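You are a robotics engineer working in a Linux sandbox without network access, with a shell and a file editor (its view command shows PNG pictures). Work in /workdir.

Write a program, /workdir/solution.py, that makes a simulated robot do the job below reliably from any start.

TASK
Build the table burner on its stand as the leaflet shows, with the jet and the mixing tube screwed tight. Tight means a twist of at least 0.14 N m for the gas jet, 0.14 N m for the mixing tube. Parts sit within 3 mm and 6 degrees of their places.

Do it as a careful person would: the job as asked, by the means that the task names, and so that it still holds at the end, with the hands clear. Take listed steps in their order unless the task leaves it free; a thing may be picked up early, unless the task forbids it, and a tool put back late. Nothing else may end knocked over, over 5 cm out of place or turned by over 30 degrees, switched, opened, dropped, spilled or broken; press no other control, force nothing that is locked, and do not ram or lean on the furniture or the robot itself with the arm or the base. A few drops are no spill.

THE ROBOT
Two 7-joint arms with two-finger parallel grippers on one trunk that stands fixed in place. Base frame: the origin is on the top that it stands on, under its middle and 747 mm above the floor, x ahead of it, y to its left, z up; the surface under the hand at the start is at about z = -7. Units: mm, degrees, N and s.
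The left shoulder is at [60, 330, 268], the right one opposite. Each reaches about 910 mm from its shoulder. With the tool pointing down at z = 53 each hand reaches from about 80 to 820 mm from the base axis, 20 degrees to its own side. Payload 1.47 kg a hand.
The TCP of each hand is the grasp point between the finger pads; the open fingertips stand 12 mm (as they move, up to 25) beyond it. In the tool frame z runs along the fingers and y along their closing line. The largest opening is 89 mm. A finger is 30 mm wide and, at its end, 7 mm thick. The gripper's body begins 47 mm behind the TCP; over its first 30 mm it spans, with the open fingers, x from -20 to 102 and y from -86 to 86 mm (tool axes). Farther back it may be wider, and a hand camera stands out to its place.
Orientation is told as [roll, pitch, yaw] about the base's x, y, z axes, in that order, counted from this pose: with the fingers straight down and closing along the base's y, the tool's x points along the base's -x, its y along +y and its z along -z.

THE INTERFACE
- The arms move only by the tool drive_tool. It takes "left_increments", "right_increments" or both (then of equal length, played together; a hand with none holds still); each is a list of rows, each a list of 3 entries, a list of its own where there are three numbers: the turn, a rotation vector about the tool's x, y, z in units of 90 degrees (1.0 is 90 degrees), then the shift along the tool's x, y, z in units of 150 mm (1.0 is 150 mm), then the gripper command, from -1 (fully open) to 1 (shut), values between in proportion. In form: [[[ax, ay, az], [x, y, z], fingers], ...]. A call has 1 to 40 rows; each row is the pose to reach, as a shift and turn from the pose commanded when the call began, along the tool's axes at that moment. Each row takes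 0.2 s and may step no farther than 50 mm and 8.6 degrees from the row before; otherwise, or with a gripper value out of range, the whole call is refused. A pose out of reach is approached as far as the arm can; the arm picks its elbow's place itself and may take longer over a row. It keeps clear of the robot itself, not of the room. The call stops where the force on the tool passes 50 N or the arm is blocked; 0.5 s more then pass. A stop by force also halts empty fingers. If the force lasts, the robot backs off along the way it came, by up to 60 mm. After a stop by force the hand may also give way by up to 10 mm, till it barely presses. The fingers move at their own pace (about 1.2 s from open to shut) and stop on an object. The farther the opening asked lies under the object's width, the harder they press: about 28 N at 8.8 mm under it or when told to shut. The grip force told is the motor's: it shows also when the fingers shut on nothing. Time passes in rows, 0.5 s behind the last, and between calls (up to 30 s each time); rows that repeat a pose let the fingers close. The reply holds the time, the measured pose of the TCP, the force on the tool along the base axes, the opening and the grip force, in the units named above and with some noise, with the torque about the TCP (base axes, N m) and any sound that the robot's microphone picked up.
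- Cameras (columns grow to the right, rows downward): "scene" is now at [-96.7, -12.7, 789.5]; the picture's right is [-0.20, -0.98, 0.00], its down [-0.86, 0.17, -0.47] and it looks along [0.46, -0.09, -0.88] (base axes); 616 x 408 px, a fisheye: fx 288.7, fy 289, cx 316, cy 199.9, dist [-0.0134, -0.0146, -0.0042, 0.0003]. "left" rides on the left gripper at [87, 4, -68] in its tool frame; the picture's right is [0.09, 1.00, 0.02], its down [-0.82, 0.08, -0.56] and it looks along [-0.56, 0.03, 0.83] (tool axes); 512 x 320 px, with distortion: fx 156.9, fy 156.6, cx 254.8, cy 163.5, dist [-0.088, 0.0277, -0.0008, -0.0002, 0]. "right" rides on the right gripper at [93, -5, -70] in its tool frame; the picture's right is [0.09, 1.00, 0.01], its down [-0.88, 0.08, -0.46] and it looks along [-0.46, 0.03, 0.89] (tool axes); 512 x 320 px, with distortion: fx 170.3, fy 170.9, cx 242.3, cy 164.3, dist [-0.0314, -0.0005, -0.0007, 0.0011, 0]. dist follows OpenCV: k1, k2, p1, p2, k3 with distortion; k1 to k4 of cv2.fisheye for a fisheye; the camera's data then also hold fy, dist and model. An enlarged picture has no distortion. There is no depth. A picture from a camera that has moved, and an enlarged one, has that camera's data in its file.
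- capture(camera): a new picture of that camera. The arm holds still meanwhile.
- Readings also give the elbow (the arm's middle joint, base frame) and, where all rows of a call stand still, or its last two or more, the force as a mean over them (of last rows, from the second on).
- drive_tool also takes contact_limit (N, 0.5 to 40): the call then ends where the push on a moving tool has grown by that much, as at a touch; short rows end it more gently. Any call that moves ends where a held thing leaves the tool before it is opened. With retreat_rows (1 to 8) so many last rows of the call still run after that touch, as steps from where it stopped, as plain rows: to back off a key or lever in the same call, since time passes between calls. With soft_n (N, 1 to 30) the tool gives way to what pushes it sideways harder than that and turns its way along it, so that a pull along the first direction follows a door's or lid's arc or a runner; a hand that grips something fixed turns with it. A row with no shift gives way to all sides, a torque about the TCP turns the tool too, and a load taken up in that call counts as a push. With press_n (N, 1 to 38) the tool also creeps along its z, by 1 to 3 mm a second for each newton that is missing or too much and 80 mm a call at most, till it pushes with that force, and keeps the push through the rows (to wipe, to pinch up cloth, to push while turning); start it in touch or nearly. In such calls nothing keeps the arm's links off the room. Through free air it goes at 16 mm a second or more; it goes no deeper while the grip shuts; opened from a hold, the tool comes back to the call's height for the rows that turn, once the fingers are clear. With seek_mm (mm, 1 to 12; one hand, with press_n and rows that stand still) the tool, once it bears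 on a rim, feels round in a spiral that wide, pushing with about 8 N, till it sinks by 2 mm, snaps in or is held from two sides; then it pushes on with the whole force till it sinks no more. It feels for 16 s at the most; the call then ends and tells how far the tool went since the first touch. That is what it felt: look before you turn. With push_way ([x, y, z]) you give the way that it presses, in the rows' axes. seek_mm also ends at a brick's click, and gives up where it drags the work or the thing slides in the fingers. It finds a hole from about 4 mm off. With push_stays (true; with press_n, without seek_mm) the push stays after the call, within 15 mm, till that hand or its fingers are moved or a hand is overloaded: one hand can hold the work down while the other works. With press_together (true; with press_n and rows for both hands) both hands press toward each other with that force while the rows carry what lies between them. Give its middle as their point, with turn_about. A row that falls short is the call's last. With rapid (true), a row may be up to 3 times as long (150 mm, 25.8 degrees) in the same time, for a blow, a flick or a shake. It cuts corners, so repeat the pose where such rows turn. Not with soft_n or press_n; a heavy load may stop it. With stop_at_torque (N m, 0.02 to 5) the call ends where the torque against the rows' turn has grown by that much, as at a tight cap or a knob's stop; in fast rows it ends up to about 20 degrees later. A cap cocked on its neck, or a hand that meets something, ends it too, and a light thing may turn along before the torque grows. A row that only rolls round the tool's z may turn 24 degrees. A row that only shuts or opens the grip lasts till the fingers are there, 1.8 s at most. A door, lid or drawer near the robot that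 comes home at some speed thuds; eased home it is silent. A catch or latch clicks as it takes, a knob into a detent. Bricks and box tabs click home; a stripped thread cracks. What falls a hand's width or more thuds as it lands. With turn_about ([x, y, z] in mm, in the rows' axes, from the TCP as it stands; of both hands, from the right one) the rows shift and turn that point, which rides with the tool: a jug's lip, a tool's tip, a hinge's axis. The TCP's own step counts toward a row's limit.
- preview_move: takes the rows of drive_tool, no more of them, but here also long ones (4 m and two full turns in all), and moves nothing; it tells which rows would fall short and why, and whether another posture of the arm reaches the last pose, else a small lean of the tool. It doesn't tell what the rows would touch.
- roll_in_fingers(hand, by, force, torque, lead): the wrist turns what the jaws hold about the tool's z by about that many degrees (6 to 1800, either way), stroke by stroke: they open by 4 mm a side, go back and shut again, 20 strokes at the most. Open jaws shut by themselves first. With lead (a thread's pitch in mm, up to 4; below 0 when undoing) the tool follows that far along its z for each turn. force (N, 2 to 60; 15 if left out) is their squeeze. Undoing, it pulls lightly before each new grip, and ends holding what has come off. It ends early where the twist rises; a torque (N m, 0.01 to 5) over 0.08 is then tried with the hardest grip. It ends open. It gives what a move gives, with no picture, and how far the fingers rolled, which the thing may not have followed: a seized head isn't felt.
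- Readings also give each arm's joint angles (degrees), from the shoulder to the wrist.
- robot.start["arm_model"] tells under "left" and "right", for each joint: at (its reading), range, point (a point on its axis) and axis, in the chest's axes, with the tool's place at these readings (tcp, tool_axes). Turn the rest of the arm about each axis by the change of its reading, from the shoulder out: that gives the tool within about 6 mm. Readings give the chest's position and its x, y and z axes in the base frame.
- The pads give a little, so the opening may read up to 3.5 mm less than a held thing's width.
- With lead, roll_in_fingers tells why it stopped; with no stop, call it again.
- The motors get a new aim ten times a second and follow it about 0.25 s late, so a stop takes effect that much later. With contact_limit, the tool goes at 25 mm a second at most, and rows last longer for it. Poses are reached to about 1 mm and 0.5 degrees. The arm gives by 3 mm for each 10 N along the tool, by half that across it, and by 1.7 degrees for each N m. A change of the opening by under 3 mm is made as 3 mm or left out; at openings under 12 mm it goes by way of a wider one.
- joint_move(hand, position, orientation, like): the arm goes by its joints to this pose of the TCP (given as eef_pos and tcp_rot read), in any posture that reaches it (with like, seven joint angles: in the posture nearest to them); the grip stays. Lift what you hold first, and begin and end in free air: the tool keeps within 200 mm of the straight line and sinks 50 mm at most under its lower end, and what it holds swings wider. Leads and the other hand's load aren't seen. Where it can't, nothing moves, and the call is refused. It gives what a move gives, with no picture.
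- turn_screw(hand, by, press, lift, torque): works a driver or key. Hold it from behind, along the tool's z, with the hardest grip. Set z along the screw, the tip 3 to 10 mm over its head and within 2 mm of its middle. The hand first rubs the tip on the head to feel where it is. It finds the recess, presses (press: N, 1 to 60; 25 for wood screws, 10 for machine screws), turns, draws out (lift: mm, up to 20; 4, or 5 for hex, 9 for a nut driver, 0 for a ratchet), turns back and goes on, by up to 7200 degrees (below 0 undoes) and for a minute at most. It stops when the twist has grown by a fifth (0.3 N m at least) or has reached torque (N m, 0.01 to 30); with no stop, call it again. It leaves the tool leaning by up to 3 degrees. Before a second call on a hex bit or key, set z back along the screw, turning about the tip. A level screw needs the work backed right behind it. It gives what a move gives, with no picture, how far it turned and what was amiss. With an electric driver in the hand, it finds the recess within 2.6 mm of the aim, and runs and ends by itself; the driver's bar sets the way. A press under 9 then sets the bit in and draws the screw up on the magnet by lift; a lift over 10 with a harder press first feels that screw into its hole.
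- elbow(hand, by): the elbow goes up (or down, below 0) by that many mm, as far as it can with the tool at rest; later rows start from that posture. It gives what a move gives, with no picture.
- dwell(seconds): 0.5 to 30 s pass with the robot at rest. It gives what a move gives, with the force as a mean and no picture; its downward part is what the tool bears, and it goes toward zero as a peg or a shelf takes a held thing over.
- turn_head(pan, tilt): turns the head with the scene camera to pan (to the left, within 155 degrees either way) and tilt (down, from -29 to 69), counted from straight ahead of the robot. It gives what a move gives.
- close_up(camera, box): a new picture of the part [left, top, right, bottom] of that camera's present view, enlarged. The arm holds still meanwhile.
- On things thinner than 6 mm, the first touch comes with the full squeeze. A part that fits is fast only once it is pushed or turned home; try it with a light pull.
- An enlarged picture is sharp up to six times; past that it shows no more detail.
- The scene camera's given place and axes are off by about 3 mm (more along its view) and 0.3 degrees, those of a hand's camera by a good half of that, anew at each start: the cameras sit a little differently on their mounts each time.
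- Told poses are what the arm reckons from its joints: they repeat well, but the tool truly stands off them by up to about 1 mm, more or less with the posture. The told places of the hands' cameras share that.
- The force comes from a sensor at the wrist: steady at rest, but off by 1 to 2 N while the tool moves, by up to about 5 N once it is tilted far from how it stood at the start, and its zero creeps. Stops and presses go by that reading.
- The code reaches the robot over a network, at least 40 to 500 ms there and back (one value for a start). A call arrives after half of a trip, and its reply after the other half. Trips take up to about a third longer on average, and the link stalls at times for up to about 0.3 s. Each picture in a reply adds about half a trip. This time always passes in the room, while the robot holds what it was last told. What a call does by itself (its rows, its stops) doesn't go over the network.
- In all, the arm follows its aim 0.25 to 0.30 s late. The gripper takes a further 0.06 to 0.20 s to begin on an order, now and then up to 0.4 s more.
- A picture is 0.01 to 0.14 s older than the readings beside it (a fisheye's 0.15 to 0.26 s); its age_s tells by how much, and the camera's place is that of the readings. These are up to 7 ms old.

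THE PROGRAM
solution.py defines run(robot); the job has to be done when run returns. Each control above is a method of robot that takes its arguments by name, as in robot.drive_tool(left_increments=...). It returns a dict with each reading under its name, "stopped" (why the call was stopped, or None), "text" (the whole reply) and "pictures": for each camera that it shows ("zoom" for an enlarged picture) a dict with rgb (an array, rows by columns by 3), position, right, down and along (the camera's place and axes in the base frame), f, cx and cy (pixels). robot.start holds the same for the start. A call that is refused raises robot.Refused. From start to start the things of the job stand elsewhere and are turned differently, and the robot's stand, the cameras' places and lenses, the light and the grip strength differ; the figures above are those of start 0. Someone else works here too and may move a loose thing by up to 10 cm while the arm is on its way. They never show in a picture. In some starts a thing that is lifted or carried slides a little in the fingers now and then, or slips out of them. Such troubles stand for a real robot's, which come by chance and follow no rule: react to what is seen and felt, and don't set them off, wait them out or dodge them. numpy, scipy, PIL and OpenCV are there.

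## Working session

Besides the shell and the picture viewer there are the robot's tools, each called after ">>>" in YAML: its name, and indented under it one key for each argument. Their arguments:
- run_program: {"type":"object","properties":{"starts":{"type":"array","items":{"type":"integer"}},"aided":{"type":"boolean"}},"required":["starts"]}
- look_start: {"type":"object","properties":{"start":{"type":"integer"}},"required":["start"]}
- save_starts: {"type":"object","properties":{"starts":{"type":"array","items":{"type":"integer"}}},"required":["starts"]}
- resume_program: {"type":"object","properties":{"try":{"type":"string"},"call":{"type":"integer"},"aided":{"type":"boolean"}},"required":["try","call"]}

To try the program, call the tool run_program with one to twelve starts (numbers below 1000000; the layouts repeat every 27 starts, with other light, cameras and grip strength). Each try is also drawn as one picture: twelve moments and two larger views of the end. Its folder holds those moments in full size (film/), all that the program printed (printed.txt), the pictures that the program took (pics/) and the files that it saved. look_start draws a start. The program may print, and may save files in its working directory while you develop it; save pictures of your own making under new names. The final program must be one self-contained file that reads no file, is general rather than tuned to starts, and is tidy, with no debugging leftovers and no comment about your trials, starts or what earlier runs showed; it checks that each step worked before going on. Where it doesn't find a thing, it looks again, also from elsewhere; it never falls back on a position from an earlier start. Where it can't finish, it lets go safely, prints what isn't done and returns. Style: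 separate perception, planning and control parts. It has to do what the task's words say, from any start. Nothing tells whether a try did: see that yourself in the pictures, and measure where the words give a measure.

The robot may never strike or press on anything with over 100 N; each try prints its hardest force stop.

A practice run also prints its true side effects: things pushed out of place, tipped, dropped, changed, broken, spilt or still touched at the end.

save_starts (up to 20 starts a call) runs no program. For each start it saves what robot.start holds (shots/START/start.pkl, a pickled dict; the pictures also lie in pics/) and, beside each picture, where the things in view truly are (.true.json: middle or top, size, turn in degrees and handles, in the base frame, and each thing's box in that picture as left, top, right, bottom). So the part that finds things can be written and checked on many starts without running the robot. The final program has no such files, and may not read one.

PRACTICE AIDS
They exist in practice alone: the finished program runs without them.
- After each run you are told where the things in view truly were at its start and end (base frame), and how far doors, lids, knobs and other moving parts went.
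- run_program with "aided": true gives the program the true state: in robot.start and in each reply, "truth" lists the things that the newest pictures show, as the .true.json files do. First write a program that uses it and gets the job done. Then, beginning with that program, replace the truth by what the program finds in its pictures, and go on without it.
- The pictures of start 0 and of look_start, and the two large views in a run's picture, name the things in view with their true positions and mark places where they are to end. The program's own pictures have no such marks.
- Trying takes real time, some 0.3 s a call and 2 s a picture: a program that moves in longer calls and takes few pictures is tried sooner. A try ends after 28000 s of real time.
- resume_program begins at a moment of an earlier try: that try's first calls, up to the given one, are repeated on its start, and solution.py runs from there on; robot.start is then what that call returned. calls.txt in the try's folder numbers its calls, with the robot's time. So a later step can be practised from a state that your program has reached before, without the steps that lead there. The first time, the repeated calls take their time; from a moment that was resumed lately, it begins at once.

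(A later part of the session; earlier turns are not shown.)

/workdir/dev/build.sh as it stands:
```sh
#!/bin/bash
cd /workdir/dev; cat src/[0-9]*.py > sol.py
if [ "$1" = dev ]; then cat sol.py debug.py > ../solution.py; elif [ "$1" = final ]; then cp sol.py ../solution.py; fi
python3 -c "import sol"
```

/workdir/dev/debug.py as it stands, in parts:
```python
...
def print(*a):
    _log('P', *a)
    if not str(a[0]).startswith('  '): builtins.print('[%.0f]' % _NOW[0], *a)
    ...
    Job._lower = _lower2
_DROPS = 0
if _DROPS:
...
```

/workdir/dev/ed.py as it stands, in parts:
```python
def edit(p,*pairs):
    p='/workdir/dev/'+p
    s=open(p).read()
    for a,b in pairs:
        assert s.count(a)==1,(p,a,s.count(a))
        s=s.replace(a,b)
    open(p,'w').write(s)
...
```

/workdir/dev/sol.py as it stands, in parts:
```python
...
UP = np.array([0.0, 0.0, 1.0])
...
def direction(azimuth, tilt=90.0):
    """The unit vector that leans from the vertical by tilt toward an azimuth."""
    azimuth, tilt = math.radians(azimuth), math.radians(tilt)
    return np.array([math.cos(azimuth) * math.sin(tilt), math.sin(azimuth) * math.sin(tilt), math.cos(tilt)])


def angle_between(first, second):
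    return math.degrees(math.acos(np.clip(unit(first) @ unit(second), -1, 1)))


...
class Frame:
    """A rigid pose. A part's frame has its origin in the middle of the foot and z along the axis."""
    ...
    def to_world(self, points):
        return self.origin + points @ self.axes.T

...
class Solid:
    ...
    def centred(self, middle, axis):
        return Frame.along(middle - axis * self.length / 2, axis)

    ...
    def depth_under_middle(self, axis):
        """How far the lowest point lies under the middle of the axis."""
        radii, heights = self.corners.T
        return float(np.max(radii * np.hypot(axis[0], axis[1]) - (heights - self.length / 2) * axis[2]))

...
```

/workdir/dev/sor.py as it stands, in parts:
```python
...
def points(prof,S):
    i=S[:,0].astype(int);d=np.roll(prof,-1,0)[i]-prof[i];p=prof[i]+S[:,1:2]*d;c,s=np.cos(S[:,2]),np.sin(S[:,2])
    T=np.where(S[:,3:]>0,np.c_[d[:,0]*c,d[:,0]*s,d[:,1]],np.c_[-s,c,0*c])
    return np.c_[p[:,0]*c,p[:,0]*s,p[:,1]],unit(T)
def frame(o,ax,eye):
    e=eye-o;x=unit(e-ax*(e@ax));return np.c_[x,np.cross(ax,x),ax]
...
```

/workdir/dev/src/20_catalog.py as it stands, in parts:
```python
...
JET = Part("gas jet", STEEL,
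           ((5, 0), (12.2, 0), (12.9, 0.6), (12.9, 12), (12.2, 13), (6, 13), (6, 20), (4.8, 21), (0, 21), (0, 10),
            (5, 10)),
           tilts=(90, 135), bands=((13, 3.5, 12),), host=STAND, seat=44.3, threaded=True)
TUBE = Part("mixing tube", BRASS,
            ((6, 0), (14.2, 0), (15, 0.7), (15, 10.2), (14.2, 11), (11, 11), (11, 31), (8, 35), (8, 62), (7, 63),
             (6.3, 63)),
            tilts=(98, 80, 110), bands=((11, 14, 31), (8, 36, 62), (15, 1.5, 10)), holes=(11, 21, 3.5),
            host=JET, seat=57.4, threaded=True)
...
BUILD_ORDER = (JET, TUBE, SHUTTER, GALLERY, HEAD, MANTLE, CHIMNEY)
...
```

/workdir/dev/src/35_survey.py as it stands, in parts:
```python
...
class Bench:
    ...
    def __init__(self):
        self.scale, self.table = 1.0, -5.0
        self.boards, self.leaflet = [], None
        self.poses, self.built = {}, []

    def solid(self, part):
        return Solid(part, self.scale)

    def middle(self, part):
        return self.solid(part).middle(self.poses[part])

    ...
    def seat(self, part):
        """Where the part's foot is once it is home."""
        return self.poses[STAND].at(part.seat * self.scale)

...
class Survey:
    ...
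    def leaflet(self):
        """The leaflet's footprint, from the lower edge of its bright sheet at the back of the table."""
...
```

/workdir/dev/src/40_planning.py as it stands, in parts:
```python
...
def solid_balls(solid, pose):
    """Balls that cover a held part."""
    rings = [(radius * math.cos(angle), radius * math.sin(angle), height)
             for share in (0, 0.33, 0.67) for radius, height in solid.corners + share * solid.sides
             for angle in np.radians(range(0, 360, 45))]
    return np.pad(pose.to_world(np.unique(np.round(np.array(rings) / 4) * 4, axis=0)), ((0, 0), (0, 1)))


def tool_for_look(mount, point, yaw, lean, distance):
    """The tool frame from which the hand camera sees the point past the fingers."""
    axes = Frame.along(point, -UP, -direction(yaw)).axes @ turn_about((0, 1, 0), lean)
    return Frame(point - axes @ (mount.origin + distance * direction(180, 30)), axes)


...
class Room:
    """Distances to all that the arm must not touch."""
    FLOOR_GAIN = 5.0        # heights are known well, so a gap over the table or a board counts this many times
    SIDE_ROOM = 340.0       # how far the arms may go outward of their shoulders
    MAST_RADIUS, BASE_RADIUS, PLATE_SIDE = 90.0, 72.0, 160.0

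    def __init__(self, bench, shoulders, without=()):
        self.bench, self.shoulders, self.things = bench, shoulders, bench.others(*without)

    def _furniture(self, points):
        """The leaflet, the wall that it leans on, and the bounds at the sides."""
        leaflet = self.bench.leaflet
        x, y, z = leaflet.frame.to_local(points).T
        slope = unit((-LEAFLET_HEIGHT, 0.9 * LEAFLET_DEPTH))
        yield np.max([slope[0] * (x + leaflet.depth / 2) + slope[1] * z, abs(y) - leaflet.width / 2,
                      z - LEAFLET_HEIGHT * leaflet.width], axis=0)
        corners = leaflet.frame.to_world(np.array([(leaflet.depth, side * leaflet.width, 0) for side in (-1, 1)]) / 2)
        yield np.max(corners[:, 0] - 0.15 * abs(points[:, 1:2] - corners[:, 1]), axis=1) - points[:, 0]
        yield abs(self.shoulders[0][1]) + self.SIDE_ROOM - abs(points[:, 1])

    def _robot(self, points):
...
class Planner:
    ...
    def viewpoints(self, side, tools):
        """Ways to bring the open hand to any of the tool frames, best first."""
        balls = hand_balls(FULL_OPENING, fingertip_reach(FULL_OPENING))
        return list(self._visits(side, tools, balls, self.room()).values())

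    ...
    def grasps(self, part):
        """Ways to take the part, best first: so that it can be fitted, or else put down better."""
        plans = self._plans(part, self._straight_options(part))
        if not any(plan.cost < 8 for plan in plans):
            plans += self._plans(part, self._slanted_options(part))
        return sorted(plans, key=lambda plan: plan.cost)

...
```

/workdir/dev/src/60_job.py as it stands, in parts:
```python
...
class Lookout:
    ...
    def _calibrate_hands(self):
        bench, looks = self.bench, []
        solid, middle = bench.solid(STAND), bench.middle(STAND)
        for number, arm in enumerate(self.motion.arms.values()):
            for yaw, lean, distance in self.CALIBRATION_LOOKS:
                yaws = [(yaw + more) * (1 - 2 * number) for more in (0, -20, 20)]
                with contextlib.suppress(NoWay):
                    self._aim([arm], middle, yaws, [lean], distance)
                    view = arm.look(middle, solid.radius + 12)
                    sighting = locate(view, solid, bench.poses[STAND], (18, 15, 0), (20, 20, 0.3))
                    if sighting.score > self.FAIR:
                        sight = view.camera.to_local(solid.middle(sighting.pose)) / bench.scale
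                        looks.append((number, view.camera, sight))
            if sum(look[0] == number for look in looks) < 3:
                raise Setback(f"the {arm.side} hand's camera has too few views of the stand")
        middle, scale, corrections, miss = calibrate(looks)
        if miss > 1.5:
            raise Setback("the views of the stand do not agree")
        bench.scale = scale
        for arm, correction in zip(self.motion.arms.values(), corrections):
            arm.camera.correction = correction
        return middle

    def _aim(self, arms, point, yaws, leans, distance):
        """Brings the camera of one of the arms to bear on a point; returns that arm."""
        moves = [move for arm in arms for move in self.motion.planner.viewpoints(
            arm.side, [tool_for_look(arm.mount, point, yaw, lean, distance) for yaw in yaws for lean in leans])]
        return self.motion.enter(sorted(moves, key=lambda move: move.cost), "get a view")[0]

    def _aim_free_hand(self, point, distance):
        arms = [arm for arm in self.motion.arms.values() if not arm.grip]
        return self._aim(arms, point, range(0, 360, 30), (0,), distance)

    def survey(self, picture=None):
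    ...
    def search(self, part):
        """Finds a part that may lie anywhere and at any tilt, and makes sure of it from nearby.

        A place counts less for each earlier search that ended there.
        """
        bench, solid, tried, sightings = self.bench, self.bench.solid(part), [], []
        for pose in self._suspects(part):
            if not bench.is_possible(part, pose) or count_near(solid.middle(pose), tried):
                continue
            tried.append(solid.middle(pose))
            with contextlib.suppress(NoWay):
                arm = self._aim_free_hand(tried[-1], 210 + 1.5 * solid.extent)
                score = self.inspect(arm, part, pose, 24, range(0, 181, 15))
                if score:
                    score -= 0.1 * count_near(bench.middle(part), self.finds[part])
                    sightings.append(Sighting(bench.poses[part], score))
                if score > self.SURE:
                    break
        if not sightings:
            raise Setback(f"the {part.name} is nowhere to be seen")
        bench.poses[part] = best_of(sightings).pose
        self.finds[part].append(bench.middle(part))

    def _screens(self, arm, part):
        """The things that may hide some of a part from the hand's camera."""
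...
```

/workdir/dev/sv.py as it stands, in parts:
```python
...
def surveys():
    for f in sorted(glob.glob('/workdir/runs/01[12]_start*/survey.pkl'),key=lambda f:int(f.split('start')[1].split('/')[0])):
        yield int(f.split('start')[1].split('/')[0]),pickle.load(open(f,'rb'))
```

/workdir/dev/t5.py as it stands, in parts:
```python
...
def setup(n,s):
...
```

```bash
cd /workdir/dev && export OMP_NUM_THREADS=1 OPENBLAS_NUM_THREADS=1 && cat > /tmp/e2.py <<'E'
from ed import *
edit('src/35_survey.py',('''        self.poses, self.built = {}, []
''','''        self.poses, self.built = {}, []
        self.outposts = []      # the far ends of parts that were found astray: the wall lies behind them
'''))
edit('src/40_planning.py',('''        corners = leaflet.frame.to_world(np.array([(leaflet.depth, side * leaflet.width, 0) for side in (-1, 1)]) / 2)
        yield np.max(corners[:, 0] - 0.15 * abs(points[:, 1:2] - corners[:, 1]), axis=1) - points[:, 0]
''','''        corners = leaflet.frame.to_world(np.array([(leaflet.depth, side * leaflet.width, 0) for side in (-1, 1)]) / 2)
        marks = np.vstack([corners, *self.bench.outposts])
        yield np.max(marks[:, 0] - self.WALL_SKEW * abs(points[:, 1:2] - marks[:, 1]), axis=1) - points[:, 0]
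'''),('''    MAST_RADIUS, BASE''','''    WALL_SKEW = 0.15        # how far the wall may be from square to the robot, as a slope
    MAST_RADIUS, BASE'''))
edit('src/60_job.py',('''        self.finds[part].append(bench.middle(part))
''','''        self.finds[part].append(bench.middle(part))
        bench.outposts.append(max(solid_balls(solid, bench.poses[part])[:, :3], key=lambda point: point[0]))
'''),('''        return self._aim(arms, point, range(0, 360, 30), (0,), distance)
''','''        with contextlib.suppress(NoWay):
            return self._aim(arms, point, range(0, 360, 30), (0,), distance)
        return self._aim(arms, point, range(0, 360, 30), (-12, -24), distance)
'''))
E
PYTHONPATH=.:$PYTHONPATH python3 /tmp/e2.py && ./build.sh && cat > /tmp/w2.py <<'E'
from t5 import *
S=dict(surveys())
s=S[4]
b,P,q=setup(4,s)
st=s['start']; print(st['pictures'].keys() if 'pictures' in st else st.keys())
mount=Frame(np.array([87.,4,-68]))
b.built=[JET]; b.poses[JET]=Frame(b.seat(JET)); del b.poses[TUBE]
pt=np.array([587.,404,b.table+12])
for lean in (0,12,24,-12,-24):
    print(lean,[round(m.cost,1) for m in P.viewpoints('left',[tool_for_look(mount,pt,y,lean,260) for y in range(0,360,30)])])
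for part in BUILD_ORDER[1:]:
  old=b.poses.get(part)
  for az in (-10,45,90,180):
    so=b.solid(part);a=direction(az,part.tilts[0]);p=so.centred(np.r_[pt[:2],b.table+so.depth_under_middle(a)],a);b.poses[part]=p
    b.outposts=[max(solid_balls(so,p)[:,:3],key=lambda x:x[0])]
    g=P.grasps(part)
    print(part.name,az,len(g),g and f'{g[0].cost:.1f} w {g[0].grip.width:.0f} lean {angle_between(g[0].goal.axis,-UP):.0f}')
  del b.poses[part]
  if old: b.poses[part]=old
E
PYTHONPATH=.:$PYTHONPATH python3 /tmp/w2.py
```

```text
dict_keys(['scene', 'right', 'left'])
0 []
12 []
24 []
-12 [np.float64(3.6), np.float64(4.0)]
-24 [np.float64(1.7), np.float64(2.7), np.float64(2.9)]
mixing tube -10 10 15.5 w 29 lean 12
mixing tube 45 5 22.5 w 29 lean 29
mixing tube 90 0 []
mixing tube 180 9 7.8 w 16 lean 55
air shutter -10 1 25.2 w 28 lean 25
air shutter 45 0 []
air shutter 90 1 23.7 w 20 lean 25
air shutter 180 2 15.3 w 29 lean 19
pierced gallery -10 2 14.3 w 22 lean 25
pierced gallery 45 2 16.3 w 22 lean 29
pierced gallery 90 1 18.5 w 37 lean 25
pierced gallery 180 9 7.1 w 56 lean 63
clay burner head -10 0 []
clay burner head 45 0 []
clay burner head 90 0 []
clay burner head 180 2 14.7 w 21 lean 19
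tall mantle -10 6 25.5 w 29 lean 25
tall mantle 45 0 []
tall mantle 90 0 []
tall mantle 180 0 []
glass chimney -10 9 6.1 w 48 lean 19
glass chimney 45 9 5.9 w 48 lean 32
glass chimney 90 0 []
glass chimney 180 9 5.0 w 48 lean 63
```

```bash
cd /workdir/dev && sed -i 's/^_DROPS = 0$/_DROPS = 0.15/' debug.py && ./build.sh dev && awk 'length>120' src/*.py
```

```text
(no output)
```

>>> run_program:
  starts: [159,164,165,166,167,168,169,170]

```text
start 159: the program ran to its end; ended at 905 s after 436 calls; force stops 0; side effects: none; picture: runs/027_start159/film.png
truly, at the start (base frame, mm): burner stand middle [286.0, -50.0, 23.0], turned 153.0 degrees; air shutter middle [255.0, 139.0, 7.0], turned -1.0 degrees; pierced gallery middle [407.0, 218.0, 25.0], turned 98.0 degrees; clay burner head middle [165.0, -201.0, 10.0], turned -150.0 degrees; tall mantle middle [209.0, -252.0, 33.0], turned 90.0 degrees; glass chimney middle [286.0, -344.0, 62.0], turned 173.0 degrees; gas jet middle [332.0, 255.0, 17.0], turned 0.0 degrees; mixing tube middle [435.0, 288.0, 19.0], turned 71.0 degrees; table burner leaflet middle [527.0, -74.0, 126.0], turned -96.0 degrees; table burner parts board middle [347.0, 333.0, 8.0], turned -105.0 degrees; table burner parts board middle [280.0, -280.0, 6.0], turned -99.0 degrees
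truly, at the end (base frame, mm): burner stand middle [323.0, 27.0, 23.0], turned 151.0 degrees; air shutter middle [323.0, 27.0, 75.0], turned 36.0 degrees; pierced gallery middle [323.0, 27.0, 119.0], turned -91.0 degrees; tall mantle middle [324.0, 27.0, 169.0], turned 12.0 degrees; glass chimney middle [324.0, 27.0, 173.0], turned 113.0 degrees; gas jet middle [323.0, 27.0, 51.0], turned -20.0 degrees; mixing tube middle [323.0, 27.0, 85.0], turned 35.0 degrees; table burner parts board middle [347.0, 333.0, 8.0], turned -105.0 degrees; table burner parts board middle [280.0, -280.0, 6.0], turned -99.0 degrees
[44] Setback: the left hand's camera has too few views of the stand.
[578] Setback: TEST DROP of the pierced gallery at [395. 142. 177.].
[871] TEST tilt az -168 tilt 4.2
[885] Setback: the glass chimney does not sit right.
[904] The burner is built.
real 1050 s, cpu 124 s, sim 904 s

start 164: the program ran to its end; ended at 3245 s after 1663 calls; force stops 0; side effects: none; picture: runs/027_start164/film.png
truly, at the start (base frame, mm): burner stand middle [277.0, -6.0, 19.0], turned -58.0 degrees; air shutter middle [232.0, 170.0, 13.0], turned -32.0 degrees; pierced gallery middle [273.0, 276.0, 21.0], turned -148.0 degrees; clay burner head middle [368.0, -276.0, 16.0], turned -160.0 degrees; tall mantle middle [272.0, -250.0, 29.0], turned -13.0 degrees; glass chimney middle [398.0, -353.0, 59.0], turned 43.0 degrees; gas jet middle [315.0, 190.0, 13.0], turned 34.0 degrees; mixing tube middle [370.0, 314.0, 15.0], turned -79.0 degrees; table burner leaflet middle [566.0, -83.0, 132.0], turned -93.0 degrees; table burner parts board middle [281.0, 262.0, 3.0], turned -89.0 degrees; table burner parts board middle [312.0, -330.0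, 1.0], turned -78.0 degrees
truly, at the end (base frame, mm): burner stand middle [278.0, 4.0, 19.0], turned -66.0 degrees; air shutter middle [278.0, 3.0, 73.0], turned -77.0 degrees; pierced gallery middle [278.0, 3.0, 119.0], turned -136.0 degrees; clay burner head middle [14.0, -404.0, 3.0], turned 144.0 degrees; tall mantle middle [101.0, -48.0, 5.0], turned 100.0 degrees; glass chimney middle [-41.0, -105.0, 18.0], turned 160.0 degrees; gas jet middle [278.0, 4.0, 49.0], turned 117.0 degrees; mixing tube middle [278.0, 4.0, 84.0], turned 85.0 degrees; table burner parts board middle [312.0, -331.0, 1.0], turned -78.0 degrees; table burner parts board middle [281.0, 262.0, 3.0], turned -89.0 degrees
[94] Setback: TEST DROP of the gas jet at [302.  81. 103.].
[445] Setback: the right hand was stopped: stopped in row 6 (right hand): the held thing left the tool; the commanded pose is now the measured one.
[527] Setback: the right hand was stopped: stopped in row 5 (right hand): the held thing left the tool; the commanded pose is now the measured one.
[688] Setback: the right hand was stopped: stopped in row 6 (right hand): the held thing left the tool; the commanded pose is now the measured one.
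[742] TEST tilt az 56 tilt 3.9
[754] Setback: the glass chimney does not sit right.
[1025] Setback: the glass chimney is not where it was seen.
[1281] Setback: the gas jet is nowhere to be seen.
[1545] Setback: neither arm can get at the gas jet.
[1837] Setback: the gas jet is nowhere to be seen.
[2138] Setback: neither arm can get at the gas jet.
[2435] Setback: the gas jet is nowhere to be seen.
[2694] Setback: the gas jet is nowhere to be seen.
[2954] Setback: the gas jet is nowhere to be seen.
[3235] Setback: the gas jet is nowhere to be seen.
[3245] Not done: gas jet, mixing tube, air shutter, pierced gallery, clay burner head, tall mantle, glass chimney.
real 3438 s, cpu 961 s, sim 3245 s

start 165: the program ran to its end; ended at 844 s after 436 calls; force stops 0; side effects: none; picture: runs/027_start165/film.png
truly, at the start (base frame, mm): burner stand middle [372.0, -128.0, 25.0], turned -34.0 degrees; air shutter middle [286.0, 189.0, 19.0], turned -83.0 degrees; pierced gallery middle [382.0, 287.0, 27.0], turned 40.0 degrees; clay burner head middle [336.0, -381.0, 22.0], turned -95.0 degrees; tall mantle middle [278.0, -441.0, 35.0], turned -177.0 degrees; glass chimney middle [441.0, -408.0, 65.0], turned 39.0 degrees; gas jet middle [264.0, 101.0, 9.0], turned -171.0 degrees; mixing tube middle [361.0, 122.0, 19.0], turned -155.0 degrees; table burner leaflet middle [591.0, -21.0, 134.0], turned -77.0 degrees; table burner parts board middle [303.0, 220.0, 10.0], turned -96.0 degrees; table burner parts board middle [363.0, -354.0, 8.0], turned -86.0 degrees
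truly, at the end (base frame, mm): burner stand middle [372.0, -129.0, 25.0], turned -34.0 degrees; air shutter middle [372.0, -128.0, 78.0], turned -143.0 degrees; pierced gallery middle [372.0, -129.0, 122.0], turned 164.0 degrees; clay burner head middle [372.0, -129.0, 144.0], turned -74.0 degrees; tall mantle middle [373.0, -129.0, 174.0], turned -177.0 degrees; glass chimney middle [372.0, -129.0, 178.0], turned 119.0 degrees; gas jet middle [372.0, -129.0, 54.0], turned 161.0 degrees; mixing tube middle [372.0, -129.0, 89.0], turned 36.0 degrees; table burner parts board middle [363.0, -354.0, 8.0], turned -86.0 degrees; table burner parts board middle [303.0, 220.0, 10.0], turned -96.0 degrees
[482] Setback: TEST DROP of the pierced gallery at [433. 176. 132.].
[546] Setback: the mixing tube is not in its place.
[764] TEST tilt az -100 tilt 3.1
[777] Setback: the glass chimney does not sit right.
[844] The burner is built.
real 1060 s, cpu 119 s, sim 844 s

start 166: the program ran to its end; ended at 1184 s after 532 calls; force stops 0; side effects: none; picture: runs/027_start166/film.png
truly, at the start (base frame, mm): burner stand middle [265.0, -71.0, 25.0], turned 141.0 degrees; air shutter middle [273.0, 108.0, 10.0], turned 126.0 degrees; pierced gallery middle [264.0, 251.0, 27.0], turned -136.0 degrees; clay burner head middle [257.0, -309.0, 22.0], turned 81.0 degrees; tall mantle middle [272.0, -269.0, 35.0], turned -101.0 degrees; glass chimney middle [368.0, -303.0, 63.0], turned -20.0 degrees; gas jet middle [199.0, 102.0, 10.0], turned 38.0 degrees; mixing tube middle [338.0, 157.0, 20.0], turned -128.0 degrees; table burner leaflet middle [528.0, -74.0, 133.0], turned -88.0 degrees; table burner parts board middle [303.0, -328.0, 9.0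], turned -80.0 degrees; table burner parts board middle [251.0, 259.0, 11.0], turned -92.0 degrees
truly, at the end (base frame, mm): burner stand middle [265.0, -72.0, 25.0], turned 141.0 degrees; air shutter middle [264.0, -72.0, 76.0], turned 146.0 degrees; pierced gallery middle [265.0, -71.0, 119.0], turned -76.0 degrees; clay burner head middle [265.0, -71.0, 139.0], turned 87.0 degrees; tall mantle middle [363.0, -16.0, 12.0], turned -164.0 degrees; glass chimney middle [265.0, -71.0, 172.0], turned -107.0 degrees; gas jet middle [265.0, -72.0, 53.0], turned 168.0 degrees; mixing tube middle [265.0, -72.0, 86.0], turned 147.0 degrees; table burner parts board middle [303.0, -328.0, 9.0], turned -80.0 degrees; table burner parts board middle [251.0, 260.0, 11.0], turned -92.0 degrees
[495] Setback: TEST DROP of the pierced gallery at [293.  93. 180.].
[556] Setback: the right hand was stopped: stopped in row 8 (right hand): the held thing left the tool; the commanded pose is now the measured one.
[883] Setback: the right hand was stopped: stopped in row 6 (right hand): the held thing left the tool; the commanded pose is now the measured one.
[954] TEST tilt az -30 tilt 4.5
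[968] Setback: the glass chimney does not sit right.
[1184] The burner is built.
real 1356 s, cpu 171 s, sim 1184 s

start 167: the program ran to its end; ended at 1919 s after 945 calls; force stops 0; side effects: none; picture: runs/027_start167/film.png
truly, at the start (base frame, mm): burner stand middle [306.0, -38.0, 27.0], turned 164.0 degrees; air shutter middle [293.0, 68.0, 10.0], turned -159.0 degrees; pierced gallery middle [328.0, 285.0, 29.0], turned -101.0 degrees; clay burner head middle [385.0, -280.0, 13.0], turned -152.0 degrees; tall mantle middle [282.0, -354.0, 37.0], turned 65.0 degrees; glass chimney middle [371.0, -438.0, 68.0], turned -67.0 degrees; gas jet middle [275.0, 157.0, 21.0], turned -164.0 degrees; mixing tube middle [178.0, 171.0, 18.0], turned -178.0 degrees; table burner parts board middle [294.0, 194.0, 11.0], turned -85.0 degrees; table burner leaflet middle [569.0, -71.0, 136.0], turned -89.0 degrees; table burner parts board middle [293.0, -400.0, 9.0], turned -71.0 degrees
truly, at the end (base frame, mm): burner stand middle [306.0, -37.0, 27.0], turned 164.0 degrees; air shutter middle [305.0, -37.0, 81.0], turned -119.0 degrees; pierced gallery middle [306.0, -38.0, 127.0], turned -112.0 degrees; clay burner head middle [306.0, -38.0, 149.0], turned -102.0 degrees; tall mantle middle [306.0, -37.0, 180.0], turned 78.0 degrees; glass chimney middle [306.0, -38.0, 184.0], turned 12.0 degrees; gas jet middle [306.0, -37.0, 57.0], turned -170.0 degrees; mixing tube middle [306.0, -37.0, 92.0], turned 152.0 degrees; table burner parts board middle [293.0, -400.0, 9.0], turned -71.0 degrees; table burner parts board middle [294.0, 194.0, 11.0], turned -85.0 degrees
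[94] Setback: the gas jet has moved.
[273] Setback: TEST DROP of the mixing tube at [343. 243. 106.].
[748] TEST tilt az 68 tilt 4.4
[760] Setback: the glass chimney does not sit right.
[1003] Setback: the glass chimney is nowhere to be seen.
[1249] Setback: the glass chimney is nowhere to be seen.
[1451] Setback: the glass chimney is nowhere to be seen.
[1665] Setback: the glass chimney is nowhere to be seen.
[1897] Setback: neither arm can get at the glass chimney.
[1918] The burner is built.
real 2072 s, cpu 552 s, sim 1918 s

start 168: the program ran to its end; ended at 774 s after 414 calls; force stops 0; side effects: none; picture: runs/027_start168/film.png
truly, at the start (base frame, mm): burner stand middle [336.0, -37.0, 26.0], turned -132.0 degrees; air shutter middle [303.0, 161.0, 20.0], turned 16.0 degrees; pierced gallery middle [313.0, 330.0, 28.0], turned 20.0 degrees; clay burner head middle [379.0, -339.0, 23.0], turned 74.0 degrees; tall mantle middle [268.0, -309.0, 36.0], turned -107.0 degrees; glass chimney middle [537.0, -336.0, 24.0], turned 87.0 degrees; gas jet middle [332.0, 86.0, 10.0], turned 10.0 degrees; mixing tube middle [246.0, 114.0, 17.0], turned -79.0 degrees; table burner parts board middle [313.0, 233.0, 11.0], turned -86.0 degrees; table burner leaflet middle [601.0, -11.0, 137.0], turned -85.0 degrees; table burner parts board middle [352.0, -344.0, 9.0], turned -89.0 degrees
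truly, at the end (base frame, mm): burner stand middle [335.0, -37.0, 26.0], turned -132.0 degrees; air shutter middle [336.0, -37.0, 79.0], turned -6.0 degrees; pierced gallery middle [335.0, -37.0, 124.0], turned 11.0 degrees; tall mantle middle [334.0, -38.0, 176.0], turned -85.0 degrees; glass chimney middle [335.0, -37.0, 180.0], turned 94.0 degrees; gas jet middle [335.0, -37.0, 55.0], turned 133.0 degrees; mixing tube middle [335.0, -37.0, 90.0], turned -9.0 degrees; table burner parts board middle [352.0, -344.0, 9.0], turned -89.0 degrees; table burner parts board middle [313.0, 233.0, 11.0], turned -86.0 degrees
[233] Setback: TEST DROP of the mixing tube at [216. -37. 134.].
[564] Setback: neither arm can put the glass chimney down.
[654] Setback: the left hand was stopped: stopped in row 8 (left hand): the held thing left the tool; the commanded pose is now the measured one.
[760] TEST tilt az -179 tilt 3.9
[774] The burner is built.
real 977 s, cpu 118 s, sim 774 s

start 169: the program ran to its end; ended at 899 s after 496 calls; force stops 0; side effects: none; picture: runs/027_start169/film.png
truly, at the start (base frame, mm): burner stand middle [270.0, 43.0, 17.0], turned 0.0 degrees; air shutter middle [258.0, 375.0, 11.0], turned 0.0 degrees; pierced gallery middle [377.0, 377.0, 19.0], turned -134.0 degrees; clay burner head middle [356.0, -106.0, 14.0], turned -8.0 degrees; tall mantle middle [300.0, -287.0, 28.0], turned 92.0 degrees; glass chimney middle [345.0, -196.0, 57.0], turned 166.0 degrees; gas jet middle [320.0, 255.0, 1.0], turned -157.0 degrees; mixing tube middle [217.0, 331.0, 13.0], turned 59.0 degrees; table burner leaflet middle [587.0, 15.0, 113.0], turned -87.0 degrees; table burner parts board middle [318.0, -199.0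, 0.0], turned -87.0 degrees; table burner parts board middle [303.0, 389.0, 2.0], turned -89.0 degrees
truly, at the end (base frame, mm): burner stand middle [270.0, 43.0, 17.0], turned 0.0 degrees; air shutter middle [271.0, 43.0, 71.0], turned -45.0 degrees; pierced gallery middle [270.0, 43.0, 116.0], turned 154.0 degrees; clay burner head middle [270.0, 41.0, 138.0], turned 26.0 degrees; tall mantle middle [269.0, 39.0, 168.0], turned 73.0 degrees; glass chimney middle [269.0, 40.0, 172.0], turned 156.0 degrees; gas jet middle [270.0, 43.0, 47.0], turned 82.0 degrees; mixing tube middle [270.0, 43.0, 81.0], turned 135.0 degrees; table burner parts board middle [303.0, 389.0, 2.0], turned -89.0 degrees; table burner parts board middle [318.0, -199.0, 0.0], turned -87.0 degrees
[216] Setback: the mixing tube has moved.
[273] Setback: TEST DROP of the mixing tube at [314. 340.  77.].
[587] Setback: TEST DROP of the pierced gallery at [372. 188. 136.].
[663] Setback: TEST DROP of the clay burner head at [344. -82. 155.].
[884] TEST tilt az -103 tilt 3.5
[899] The burner is built.
real 1060 s, cpu 133 s, sim 899 s

start 170: the program ran to its end; ended at 1369 s after 770 calls; force stops 0; side effects: none; picture: runs/027_start170/film.png
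truly, at the start (base frame, mm): burner stand middle [343.0, -63.0, 24.0], turned 161.0 degrees; air shutter middle [291.0, 208.0, 18.0], turned -145.0 degrees; pierced gallery middle [382.0, 337.0, 26.0], turned 19.0 degrees; clay burner head middle [455.0, -213.0, 11.0], turned 83.0 degrees; tall mantle middle [412.0, -421.0, 34.0], turned 54.0 degrees; glass chimney middle [437.0, -342.0, 62.0], turned -88.0 degrees; gas jet middle [281.0, 157.0, 19.0], turned 169.0 degrees; mixing tube middle [473.0, 291.0, 11.0], turned -142.0 degrees; table burner leaflet middle [613.0, -22.0, 135.0], turned -84.0 degrees; table burner parts board middle [321.0, 240.0, 10.0], turned -82.0 degrees; table burner parts board middle [386.0, -356.0, 8.0], turned -91.0 degrees
truly, at the end (base frame, mm): burner stand middle [344.0, -64.0, 24.0], turned 161.0 degrees; air shutter middle [53.0, 28.0, 13.0], turned 30.0 degrees; pierced gallery middle [382.0, 337.0, 26.0], turned 19.0 degrees; clay burner head middle [455.0, -213.0, 11.0], turned 83.0 degrees; tall mantle middle [412.0, -421.0, 34.0], turned 54.0 degrees; glass chimney middle [437.0, -342.0, 62.0], turned -88.0 degrees; gas jet middle [344.0, -64.0, 52.0], turned 28.0 degrees; mixing tube middle [344.0, -64.0, 85.0], turned -171.0 degrees; table burner parts board middle [386.0, -356.0, 8.0], turned -91.0 degrees; table burner parts board middle [321.0, 240.0, 10.0], turned -82.0 degrees
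[466] Setback: TEST DROP of the air shutter at [341.  89. 148.].
[507] Setback: the left hand was stopped: stopped in row 8 (left hand): the held thing left the tool; the commanded pose is now the measured one.
[604] Setback: neither arm can get at the air shutter.
[631] Setback: neither arm can get at the air shutter.
[781] Setback: neither arm can get at the air shutter.
[921] Setback: neither arm can get at the air shutter.
[1073] Setback: the air shutter is not where it was seen.
[1213] Setback: the air shutter is not where it was seen.
[1362] Setback: neither arm can get at the air shutter.
[1369] Not done: air shutter, pierced gallery, clay burner head, tall mantle, glass chimney.
real 1523 s, cpu 314 s, sim 1369 s
```

```bash
cd /workdir && cat > dev/lg.sh <<'E'
#!/bin/bash
# lg.sh run t0 t1 [exclude]
awk -F'[][]' -v a=$2 -v b=$3 '$2+0>=a && $2+0<=b' /workdir/runs/$1/log.txt | grep -v "dwell\|CARRIED\|HOLES${4:+\\|$4}" | sed -E 's/ q \[.*\] dq [0-9]+//; s/ +/ /g; s/\{.contact_limit.: ([0-9])\}/c\1/; s/<genexpr> //; s/ dang [0-9.]+//' | cut -c1-170
E
chmod +x dev/lg.sh; dev/lg.sh 027_start164 752 1075
```

```text
[ 752] . drive r [280.3, 0.4, 213.8] [-2.8, -0.5, -49.8] F [-0.3, -0.8, -0.1] w 62.7 0.1 
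[ 754] . drive r [282.0, 2.5, 284.2] [-2.7, -0.5, -49.8] F [-0.3, -1.0, -0.1] w 62.7 0.1 
[ 754] LOC155 glass chimney score 0.63 foot [277.19 -2.36 118.72] d [1.4 5.06 0.27] az 42 tilt 1.7
[ 754] LOC156 glass chimney score 0.69 foot [279.85 -9.96 116.64] d [ 3.18 0.74 -1.95] az 85 tilt 4.4
[ 754] P Setback: the glass chimney does not sit right.
[ 761] . joint r [325.6, -485.9, 321.2] [-2.0, 0.4, -102.7] F [-0.1, -0.7, -0.1] w 62.7 0.0
[ 761] FIND glass chimney [367.88 5.68 -8.36] az 107 tilt 0.2 0.33 2.0s
[ 766] . joint r [253.4, 12.3, 310.2] [0.3, -0.1, -29.9] F [-0.3, -0.7, -0.1] w 62.7 0.0
[ 767] LOC157 review_burner burner stand score 0.85 foot [277. -6.17 -8.13] d [-0.04 0.16 0.23] az 108 tilt 0.1
[ 767] LOC158 glass chimney score 0.54 foot [280.09 -4.11 114.37] d [ 5.09 2.8 -4.09] az 20 tilt 2.1
[ 767] LOC159 glass chimney score 0.58 foot [276.9 -7.78 118.58] d [ 1.54 2.33 -0. ] az 67 tilt 4.3
[ 770] . joint r [325.6, -485.9, 321.6] [-2.1, 0.7, -87.2] F [-0.3, -0.7, -0.1] w 62.7 0.1
[ 770] FIND glass chimney [368.31 -4.53 -8.36] az -138 tilt 0.1 0.33 2.0s
[ 776] . joint r [373.3, 57.5, 245.9] [0.0, 0.0, -89.8] F [0.0, -0.6, 0.0] w 62.7 0.0
[ 777] LOC160 inspect glass chimney score 0.14 foot [354.93 -3.49 -15.21] d [-13.4 0.28 -6.86] az -98 tilt 0.9
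[ 777] ANY 0.25 [446.84 15.48 19. ] az 177 tilt 74.1
[ 781] . joint r [324.5, -488.5, 322.1] [-1.9, -1.0, -137.5] F [-0.2, -0.5, -0.4] w 62.7 0.0
[ 790] . joint r [425.6, 38.9, 214.0] [-0.1, -0.3, -89.8] F [-0.3, -0.7, -0.4] w 62.7 0.1
[ 791] LOC161 inspect glass chimney score 0.23 foot [434.06 -64.78 24. ] d [15.92 15.89 4.25] az 87 tilt 92.5
[ 791] ANY 0.28 [460.29 -28.9 45.1 ] az -178 tilt 105.5
[ 804] . joint r [224.6, 50.1, 213.9] [-0.1, 0.2, -59.9] F [-0.3, -1.1, -0.5] w 62.7 0.0
[ 805] LOC162 inspect glass chimney score 0.36 foot [241.16 -35.12 23.59] d [13.23 23.43 5.54] az 66 tilt 90.9
[ 805] ANY 0.35 [232.77 -34.6 12.25] az 50 tilt 88.4
[ 810] . joint r [324.6, -488.0, 321.2] [-2.1, 0.1, -122.8] F [-0.1, -0.9, -0.7] w 62.7 0.2
[ 812] . joint l [184.4, 426.0, 170.5] [0.2, -23.9, -149.9] F [-0.8, -0.8, -0.8] w 42.9 0.0
[ 813] LOC163 inspect glass chimney score 0.25 foot [ 51.24 383.57 12.48] d [ 23.76 -15.04 1.6 ] az -46 tilt 83.7
[ 813] ANY 0.37 [ 59.88 315.44 99.61] az 74 tilt 146.6
[ 818] . joint l [324.4, 487.1, 321.7] [0.9, -1.8, 172.4] F [-0.6, -0.5, -0.4] w 42.9 0.0
[ 820] . joint r [207.3, 58.5, 272.1] [-0.2, 0.0, -30.0] F [0.1, -1.1, -0.3] w 62.7 0.0
[ 827] . joint r [291.4, 7.0, 312.7] [0.1, 0.1, -45.1] F [0.0, -0.8, -0.3] w 62.7 0.1
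[ 828] . joint r [359.3, -62.7, 214.9] [-0.1, -0.1, -60.2] F [-0.2, -0.9, -0.1] w 62.7 0.0
[ 830] LOC164 inspect glass chimney score 0.15 foot [ 426.58 -101.31 23.7 ] d [ -8.43 -10.13 14.14] az -149 tilt 80.3
[ 830] ANY 0.28 [ 321.62 -139.54 11.63] az -2 tilt 62.0
[ 835] . joint r [333.4, -212.0, 223.2] [0.0, 0.1, -120.0] F [0.0, -0.6, -0.4] w 62.7 0.1
[ 836] LOC165 inspect glass chimney score 0.18 foot [ 356.23 -227.88 45.16] d [ 6.7 14.6 7.51] az -158 tilt 100.5
[ 836] ANY 0.33 [ 346.6 -238.37 23.38] az -177 tilt 60.5
[ 841] . joint r [324.2, -487.4, 321.8] [-1.8, -0.9, -139.9] F [-0.3, -0.6, -0.4] w 62.7 0.0
[ 842] . joint l [384.8, 164.0, 271.3] [-0.3, -0.3, 120.0] F [-0.5, -0.4, -0.3] w 42.9 0.0
[ 848] . joint l [190.1, 224.1, 170.7] [0.0, -24.0, 149.8] F [-0.9, -0.8, -1.3] w 42.9 0.1
[ 850] LOC166 inspect glass chimney score 0.27 foot [124.79 346.92 20.91] d [20.88 7.01 0.5 ] az -123 tilt 93.4
[ 850] ANY 0.38 [ 88.04 277.04 7.58] az 107 tilt 33.6
[ 853] . joint l [225.8, 217.7, 170.3] [0.1, -24.1, 149.8] F [-0.7, -0.7, -1.2] w 42.9 0.0
[ 854] LOC167 inspect glass chimney score 0.23 foot [ 79.39 249.54 26.66] d [8.35 7.63 8.4 ] az 50 tilt 91.7
[ 854] ANY 0.41 [ 93.39 276.75 6.61] az 108 tilt 35.8
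[ 860] . joint l [323.9, 485.6, 321.8] [0.8, -2.0, 179.3] F [-0.8, -0.4, -0.3] w 42.9 0.0
[ 862] . joint r [334.7, -147.9, 271.0] [0.0, -0.3, -90.0] F [0.0, -0.5, -0.2] w 62.7 0.0
[ 868] . joint r [390.1, -302.8, 224.1] [-0.1, 0.2, -120.0] F [-0.2, -0.5, -0.1] w 62.7 0.1
[ 869] LOC168 inspect glass chimney score 0.35 foot [ 428.33 -354.31 33.97] d [ 18.27 -10.57 7.68] az -169 tilt 88.5
[ 869] ANY 0.35 [ 429.55 -364.3 26.54] az -169 tilt 88.6
[ 874] . joint r [259.0, -326.3, 170.4] [0.1, -23.7, 180.0] F [0.0, -0.7, -0.3] w 62.7 0.1
[ 876] LOC169 inspect glass chimney score 0.31 foot [ 138.28 -273.13 25.75] d [18.28 -7. -4.76] az -88 tilt 103.7
[ 876] ANY 0.56 [ 77.39 -303.81 88.17] az 1 tilt 137.6
[ 880] . joint r [324.5, -487.4, 321.7] [-1.0, -1.8, -177.1] F [0.1, -0.6, -0.2] w 62.7 0.1
[ 883] . joint l [384.8, 404.6, 270.5] [-0.1, -0.2, 120.2] F [-0.7, -0.6, -0.2] w 42.9 0.0
[ 890] . joint l [201.3, 521.6, 212.3] [0.0, -0.2, -149.8] F [-0.3, -0.4, -0.4] w 42.9 0.0
[ 891] LOC170 inspect glass chimney score 0.14 foot [188.65 533.48 17.33] d [11.2 -5.81 9.05] az -121 tilt 81.3
[ 891] ANY 0.22 [146.54 443.19 70.83] az 87 tilt 118.7
[ 895] . joint l [276.5, 446.3, 212.4] [0.0, -0.2, -149.9] F [-0.7, -0.4, -0.2] w 42.9 0.0
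[ 896] LOC171 inspect glass chimney score 0.19 foot [239.51 379.78 23.79] d [12.62 19.89 -7.24] az 94 tilt 103.8
[ 896] ANY 0.22 [270.64 434.59 10.36] az -157 tilt 54.2
[ 901] . joint l [323.6, 487.1, 321.1] [0.7, -2.2, 179.0] F [-0.5, -0.4, -0.5] w 42.9 0.1
[ 903] . joint r [390.2, -405.4, 271.0] [-0.2, -0.2, -120.0] F [0.0, -1.0, 0.0] w 62.7 0.1
[ 910] . joint r [260.8, -364.5, 214.1] [-0.2, -0.1, 179.9] F [0.1, -0.7, -0.2] w 62.7 0.1
[ 911] LOC172 inspect glass chimney score 0.24 foot [ 214.21 -414.87 28.08] d [ 1.57 -0.48 4.6 ] az 104 tilt 95.9
[ 911] ANY 0.34 [ 202.51 -403.68 7.7 ] az 95 tilt 74.7
[ 915] . joint r [325.3, -486.9, 322.0] [-1.2, -1.7, -167.3] F [-0.3, -0.7, -0.6] w 62.7 0.1
[ 918] . joint l [265.3, 94.9, 271.0] [-0.1, 0.1, 150.0] F [-0.8, -0.3, -0.3] w 42.9 0.0
[ 924] . joint l [196.8, -135.8, 212.6] [0.1, 0.0, 119.8] F [-0.7, -1.3, -0.4] w 42.9 0.1
[ 925] LOC173 inspect glass chimney score 0.12 foot [ 192.81 -140.99 15.25] d [23.42 -2.58 -7.23] az 93 tilt 95.4
[ 925] ANY 0.20 [200.59 -48.71 8.76] az -170 tilt 47.0
[ 929] . joint l [214.9, -94.5, 244.3] [0.2, 0.1, 120.0] F [-0.7, -0.5, -0.2] w 42.9 0.0
[ 930] LOC174 inspect glass chimney score 0.13 foot [194.78 -46.86 -25.19] d [ 10.89 -6.76 -16.84] az -31 tilt 0.7
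[ 930] ANY 0.24 [248.62 -44.03 69.05] az 168 tilt 122.5
[ 936] . joint l [266.1, -95.3, 270.9] [-0.1, -0.1, -149.8] F [-0.9, -0.5, -0.5] w 42.9 0.1
[ 941] . joint l [145.7, -109.9, 213.5] [0.1, 0.0, -179.9] F [-0.7, -0.6, -0.3] w 42.9 0.1
[ 942] LOC175 inspect glass chimney score 0.17 foot [ 137.57 -139.14 -4.07] d [14.8 9.72 -5.58] az 135 tilt 73.3
[ 942] ANY 0.20 [ 107.34 -112.77 -1.4 ] az 101 tilt 29.1
[ 946] . joint l [189.1, -68.2, 212.5] [0.2, 0.0, 179.9] F [-0.4, -0.3, -0.2] w 42.9 0.0
[ 947] LOC176 inspect glass chimney score 0.28 foot [183.86 -95.59 4.98] d [17.1 10.29 3.07] az 137 tilt 74.7
[ 947] ANY 0.35 [ 143.5 -130.39 10.41] az 127 tilt 62.5
[ 952] . joint l [310.7, 242.3, 384.9] [-3.0, 3.4, -179.1] F [-0.4, -0.5, -0.2] w 42.9 0.0
[ 954] . joint l [259.7, 520.4, 270.7] [0.3, -0.1, 179.9] F [-0.8, -0.4, -0.2] w 42.9 0.0
[ 960] . joint l [260.0, 333.5, 170.0] [-0.1, -24.3, 179.9] F [-0.8, -0.4, -0.9] w 42.9 0.2
[ 961] LOC177 inspect glass chimney score 0.29 foot [127.21 381.66 7.82] d [ 4.37 -9.68 -4.35] az -88 tilt 85.6
[ 961] ANY 0.43 [153.76 322.83 4.85] az -170 tilt 34.1
[ 966] . joint l [324.0, 487.0, 321.4] [1.0, -2.0, 176.0] F [-0.6, -0.5, -0.1] w 42.9 0.1
[ 967] . joint r [248.5, -468.4, 271.2] [0.0, 0.2, -150.2] F [0.0, -0.8, -0.4] w 62.7 0.0
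[ 974] . joint r [213.1, -342.4, 171.3] [-0.3, -24.1, -179.7] F [-0.5, -0.8, -0.2] w 62.7 0.1
[ 975] LOC178 inspect glass chimney score 0.27 foot [ 102.03 -274.2 -1.21] d [18.06 8.24 -9.8 ] az -98 tilt 81.4
[ 975] ANY 0.34 [ 68.73 -387.59 10.62] az 92 tilt 86.1
[ 979] . joint r [261.5, -346.5, 171.0] [-0.3, -24.0, -179.6] F [-0.4, -0.7, -0.3] w 62.7 0.0
[ 980] LOC179 inspect glass chimney score 0.31 foot [ 134.95 -393.53 20.46] d [6.61 4.29 0.36] az 93 tilt 92.8
[ 980] ANY 0.52 [ 83.41 -346.77 93.42] az 1 tilt 138.1
[ 985] . joint r [324.2, -487.1, 321.9] [-1.2, -2.0, -173.8] F [-0.3, -0.8, -0.4] w 62.7 0.1
[ 988] . joint l [499.7, 219.5, 270.8] [0.2, 0.1, 89.8] F [-0.9, -0.3, -0.2] w 42.9 0.1
[ 994] . joint l [501.1, 202.5, 213.0] [0.1, 0.1, 59.8] F [-0.6, -0.2, 0.0] w 42.9 0.0
[ 995] LOC180 inspect glass chimney score 0.19 foot [476.6 281.76 -2.62] d [-4.31 2.81 -9.78] az -24 tilt 80.2
[ 995] ANY 0.23 [482.63 234.12 64.94] az 40 tilt 119.7
[1000] . joint l [323.9, 487.6, 321.7] [1.3, 1.3, 72.8] F [-0.7, 0.1, 0.0] w 42.9 0.0
[1002] . joint r [448.4, -231.9, 271.8] [-0.1, -0.2, -60.2] F [-0.4, -0.7, -0.8] w 62.7 0.0
[1008] . joint r [427.3, -132.7, 212.6] [-0.2, -0.3, -59.8] F [-0.5, -1.2, -1.1] w 62.7 0.1
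[1010] LOC181 inspect glass chimney score 0.35 foot [ 394.1 -209.27 46.09] d [ -6.37 -12.8 15.45] az 7 tilt 103.9
[1010] ANY 0.43 [ 511.54 -198.58 13.5 ] az -168 tilt 87.1
[1010] GRASPS glass chimney 9 8.2s right cost 12.9 w 51.0 slant 75 lean 63 camup 0.9 fit False [98.87 0. 42.98]
[1022] . joint r [316.6, -275.1, 210.2] [-39.5, 23.2, -44.8] F [-0.3, -0.6, -0.5] w 62.7 0.0
[1024] . joint r [239.3, -302.0, 60.4] [0.3, 62.8, 0.7] F [-0.4, -0.9, -0.2] w 62.7 0.0
[1025] LOC182 inspect glass chimney score 0.30 foot [ 84.37 -318.25 106.4 ] d [-3.84 -2.3 12.04] az 24 tilt 147.9
[1025] ANY 0.25 [ 60.19 -294.75 13.31] az 0 tilt 88.9
[1025] P Setback: the glass chimney is not where it was seen.
[1031] . drive r [284.3, -301.9, 83.0] [0.0, 62.9, 0.3] F [-0.5, -0.7, -0.2] w 62.7 0.1 
[1034] . joint r [324.0, -486.3, 321.7] [-0.3, 2.2, -31.7] F [-0.4, -0.6, -0.2] w 62.7 0.0
[1034] FIND glass chimney [112.97 324.02 16.74] az 146 tilt 89.6 0.30 1.9s
[1038] . joint l [249.2, -22.3, 309.4] [0.3, -0.1, 30.0] F [-0.8, -0.1, 0.4] w 42.9 0.1
[1040] LOC183 review_burner burner stand score 0.89 foot [277.44 -6.01 -7.66] d [0.43 0.18 0.7 ] az 113 tilt 0.0
[1040] LOC184 glass chimney score 0.22 foot [279.22 -9.02 118.7 ] d [ 2.59 -3.48 0.27] az -30 tilt 0.9
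[1040] LOC185 glass chimney score 0.24 foot [284.19 1.03 122.26] d [-3.76 -9.92 0.23] az -122 tilt 20.5
[1040] LOC186 tall mantle score 0.23 foot [271.16 -2.9 135.06] d [-8.72 3.64 -9.47] az 168 tilt 5.3
[1040] LOC187 tall mantle score 0.25 foot [269.84 -5.66 143.99] d [-13.49 0.11 -1.08] az -178 tilt 12.6
[1040] LOC188 clay burner head score 0.26 foot [270.35 -10.73 129.75] d [-7.05 -5.14 2. ] az -85 tilt 1.9
[1040] LOC189 clay burner head score 0.26 foot [269.05 -12.28 127.66] d [-6.7 -5.11 -0.24] az 34 tilt 9.1
[1040] LOC190 pierced gallery score 0.40 foot [276.47 -5.79 101.36] d [-0.13 -0.81 1.53] az -51 tilt 4.1
[1040] LOC191 pierced gallery score 0.40 foot [276.47 -5.79 101.36] d [-0.13 -0.81 1.53] az -51 tilt 4.1
[1040] LOC192 air shutter score 0.42 foot [274.96 -7.14 53.19] d [-2.5 -1.05 -9.29] az 105 tilt 0.4
[1040] LOC193 air shutter score 0.45 foot [274.97 -7.13 52.92] d [-4.32 -2.31 -9.81] az -147 tilt 12.3
[1040] LOC194 mixing tube score 0.30 foot [277.56 -6.02 51.34] d [-0.75 0.67 0.23] az 142 tilt 1.9
[1040] LOC195 mixing tube score 0.30 foot [277.56 -6.02 51.34] d [-0.75 0.67 0.23] az 142 tilt 1.9
[1040] LOC196 gas jet score 0.40 foot [270.32 -9.65 40.77] d [-6.69 -3.85 3.24] az -27 tilt 2.5
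[1040] LOC197 gas jet score 0.43 foot [271.21 -8.92 34.7 ] d [-4.55 -2.65 -2.95] az 9 tilt 8.9
[1046] . joint l [323.5, 488.0, 321.2] [1.9, 1.0, 88.5] F [-0.7, 0.1, -0.3] w 42.9 0.0
[1046] FIND glass chimney [112.97 324.02 16.74] az 146 tilt 89.6 0.39 2.1s
[1046] FIND pierced gallery [339.44 -2.88 -8.36] az 162 tilt 0.1 0.13 2.5s
[1046] FIND mixing tube [ 184.51 -254.14 16.32] az 17 tilt 78.5 0.15 4.7s
[1046] FIND air shutter [ 241.5 -422.07 19.4 ] az -169 tilt 100.2 0.33 1.1s
[1046] FIND tall mantle [389.42 -0.65 13.08] az -143 tilt 108.4 0.20 1.8s
[1046] FIND clay burner head [656.2 156.5 2.28] az 96 tilt 85.8 0.25 1.4s
[1046] FIND gas jet [475.7 26.03 10.31] az -179 tilt 133.7 0.29 1.9s
[1064] . joint l [443.6, 11.5, 139.5] [0.2, 0.0, 30.1] F [-0.6, -0.1, -0.4] w 42.9 0.0
[1065] LOC198 inspect gas jet score 0.41 foot [480.44 32.33 5.17] d [ 3.32 7.01 -3.25] az 177 tilt 121.2
[1065] ANY 0.47 [467.87 31.47 5.07] az -6 tilt 53.0
[1069] . joint l [324.0, 487.3, 321.8] [1.3, 1.8, 67.0] F [-0.8, -0.2, -0.2] w 42.9 0.1
```

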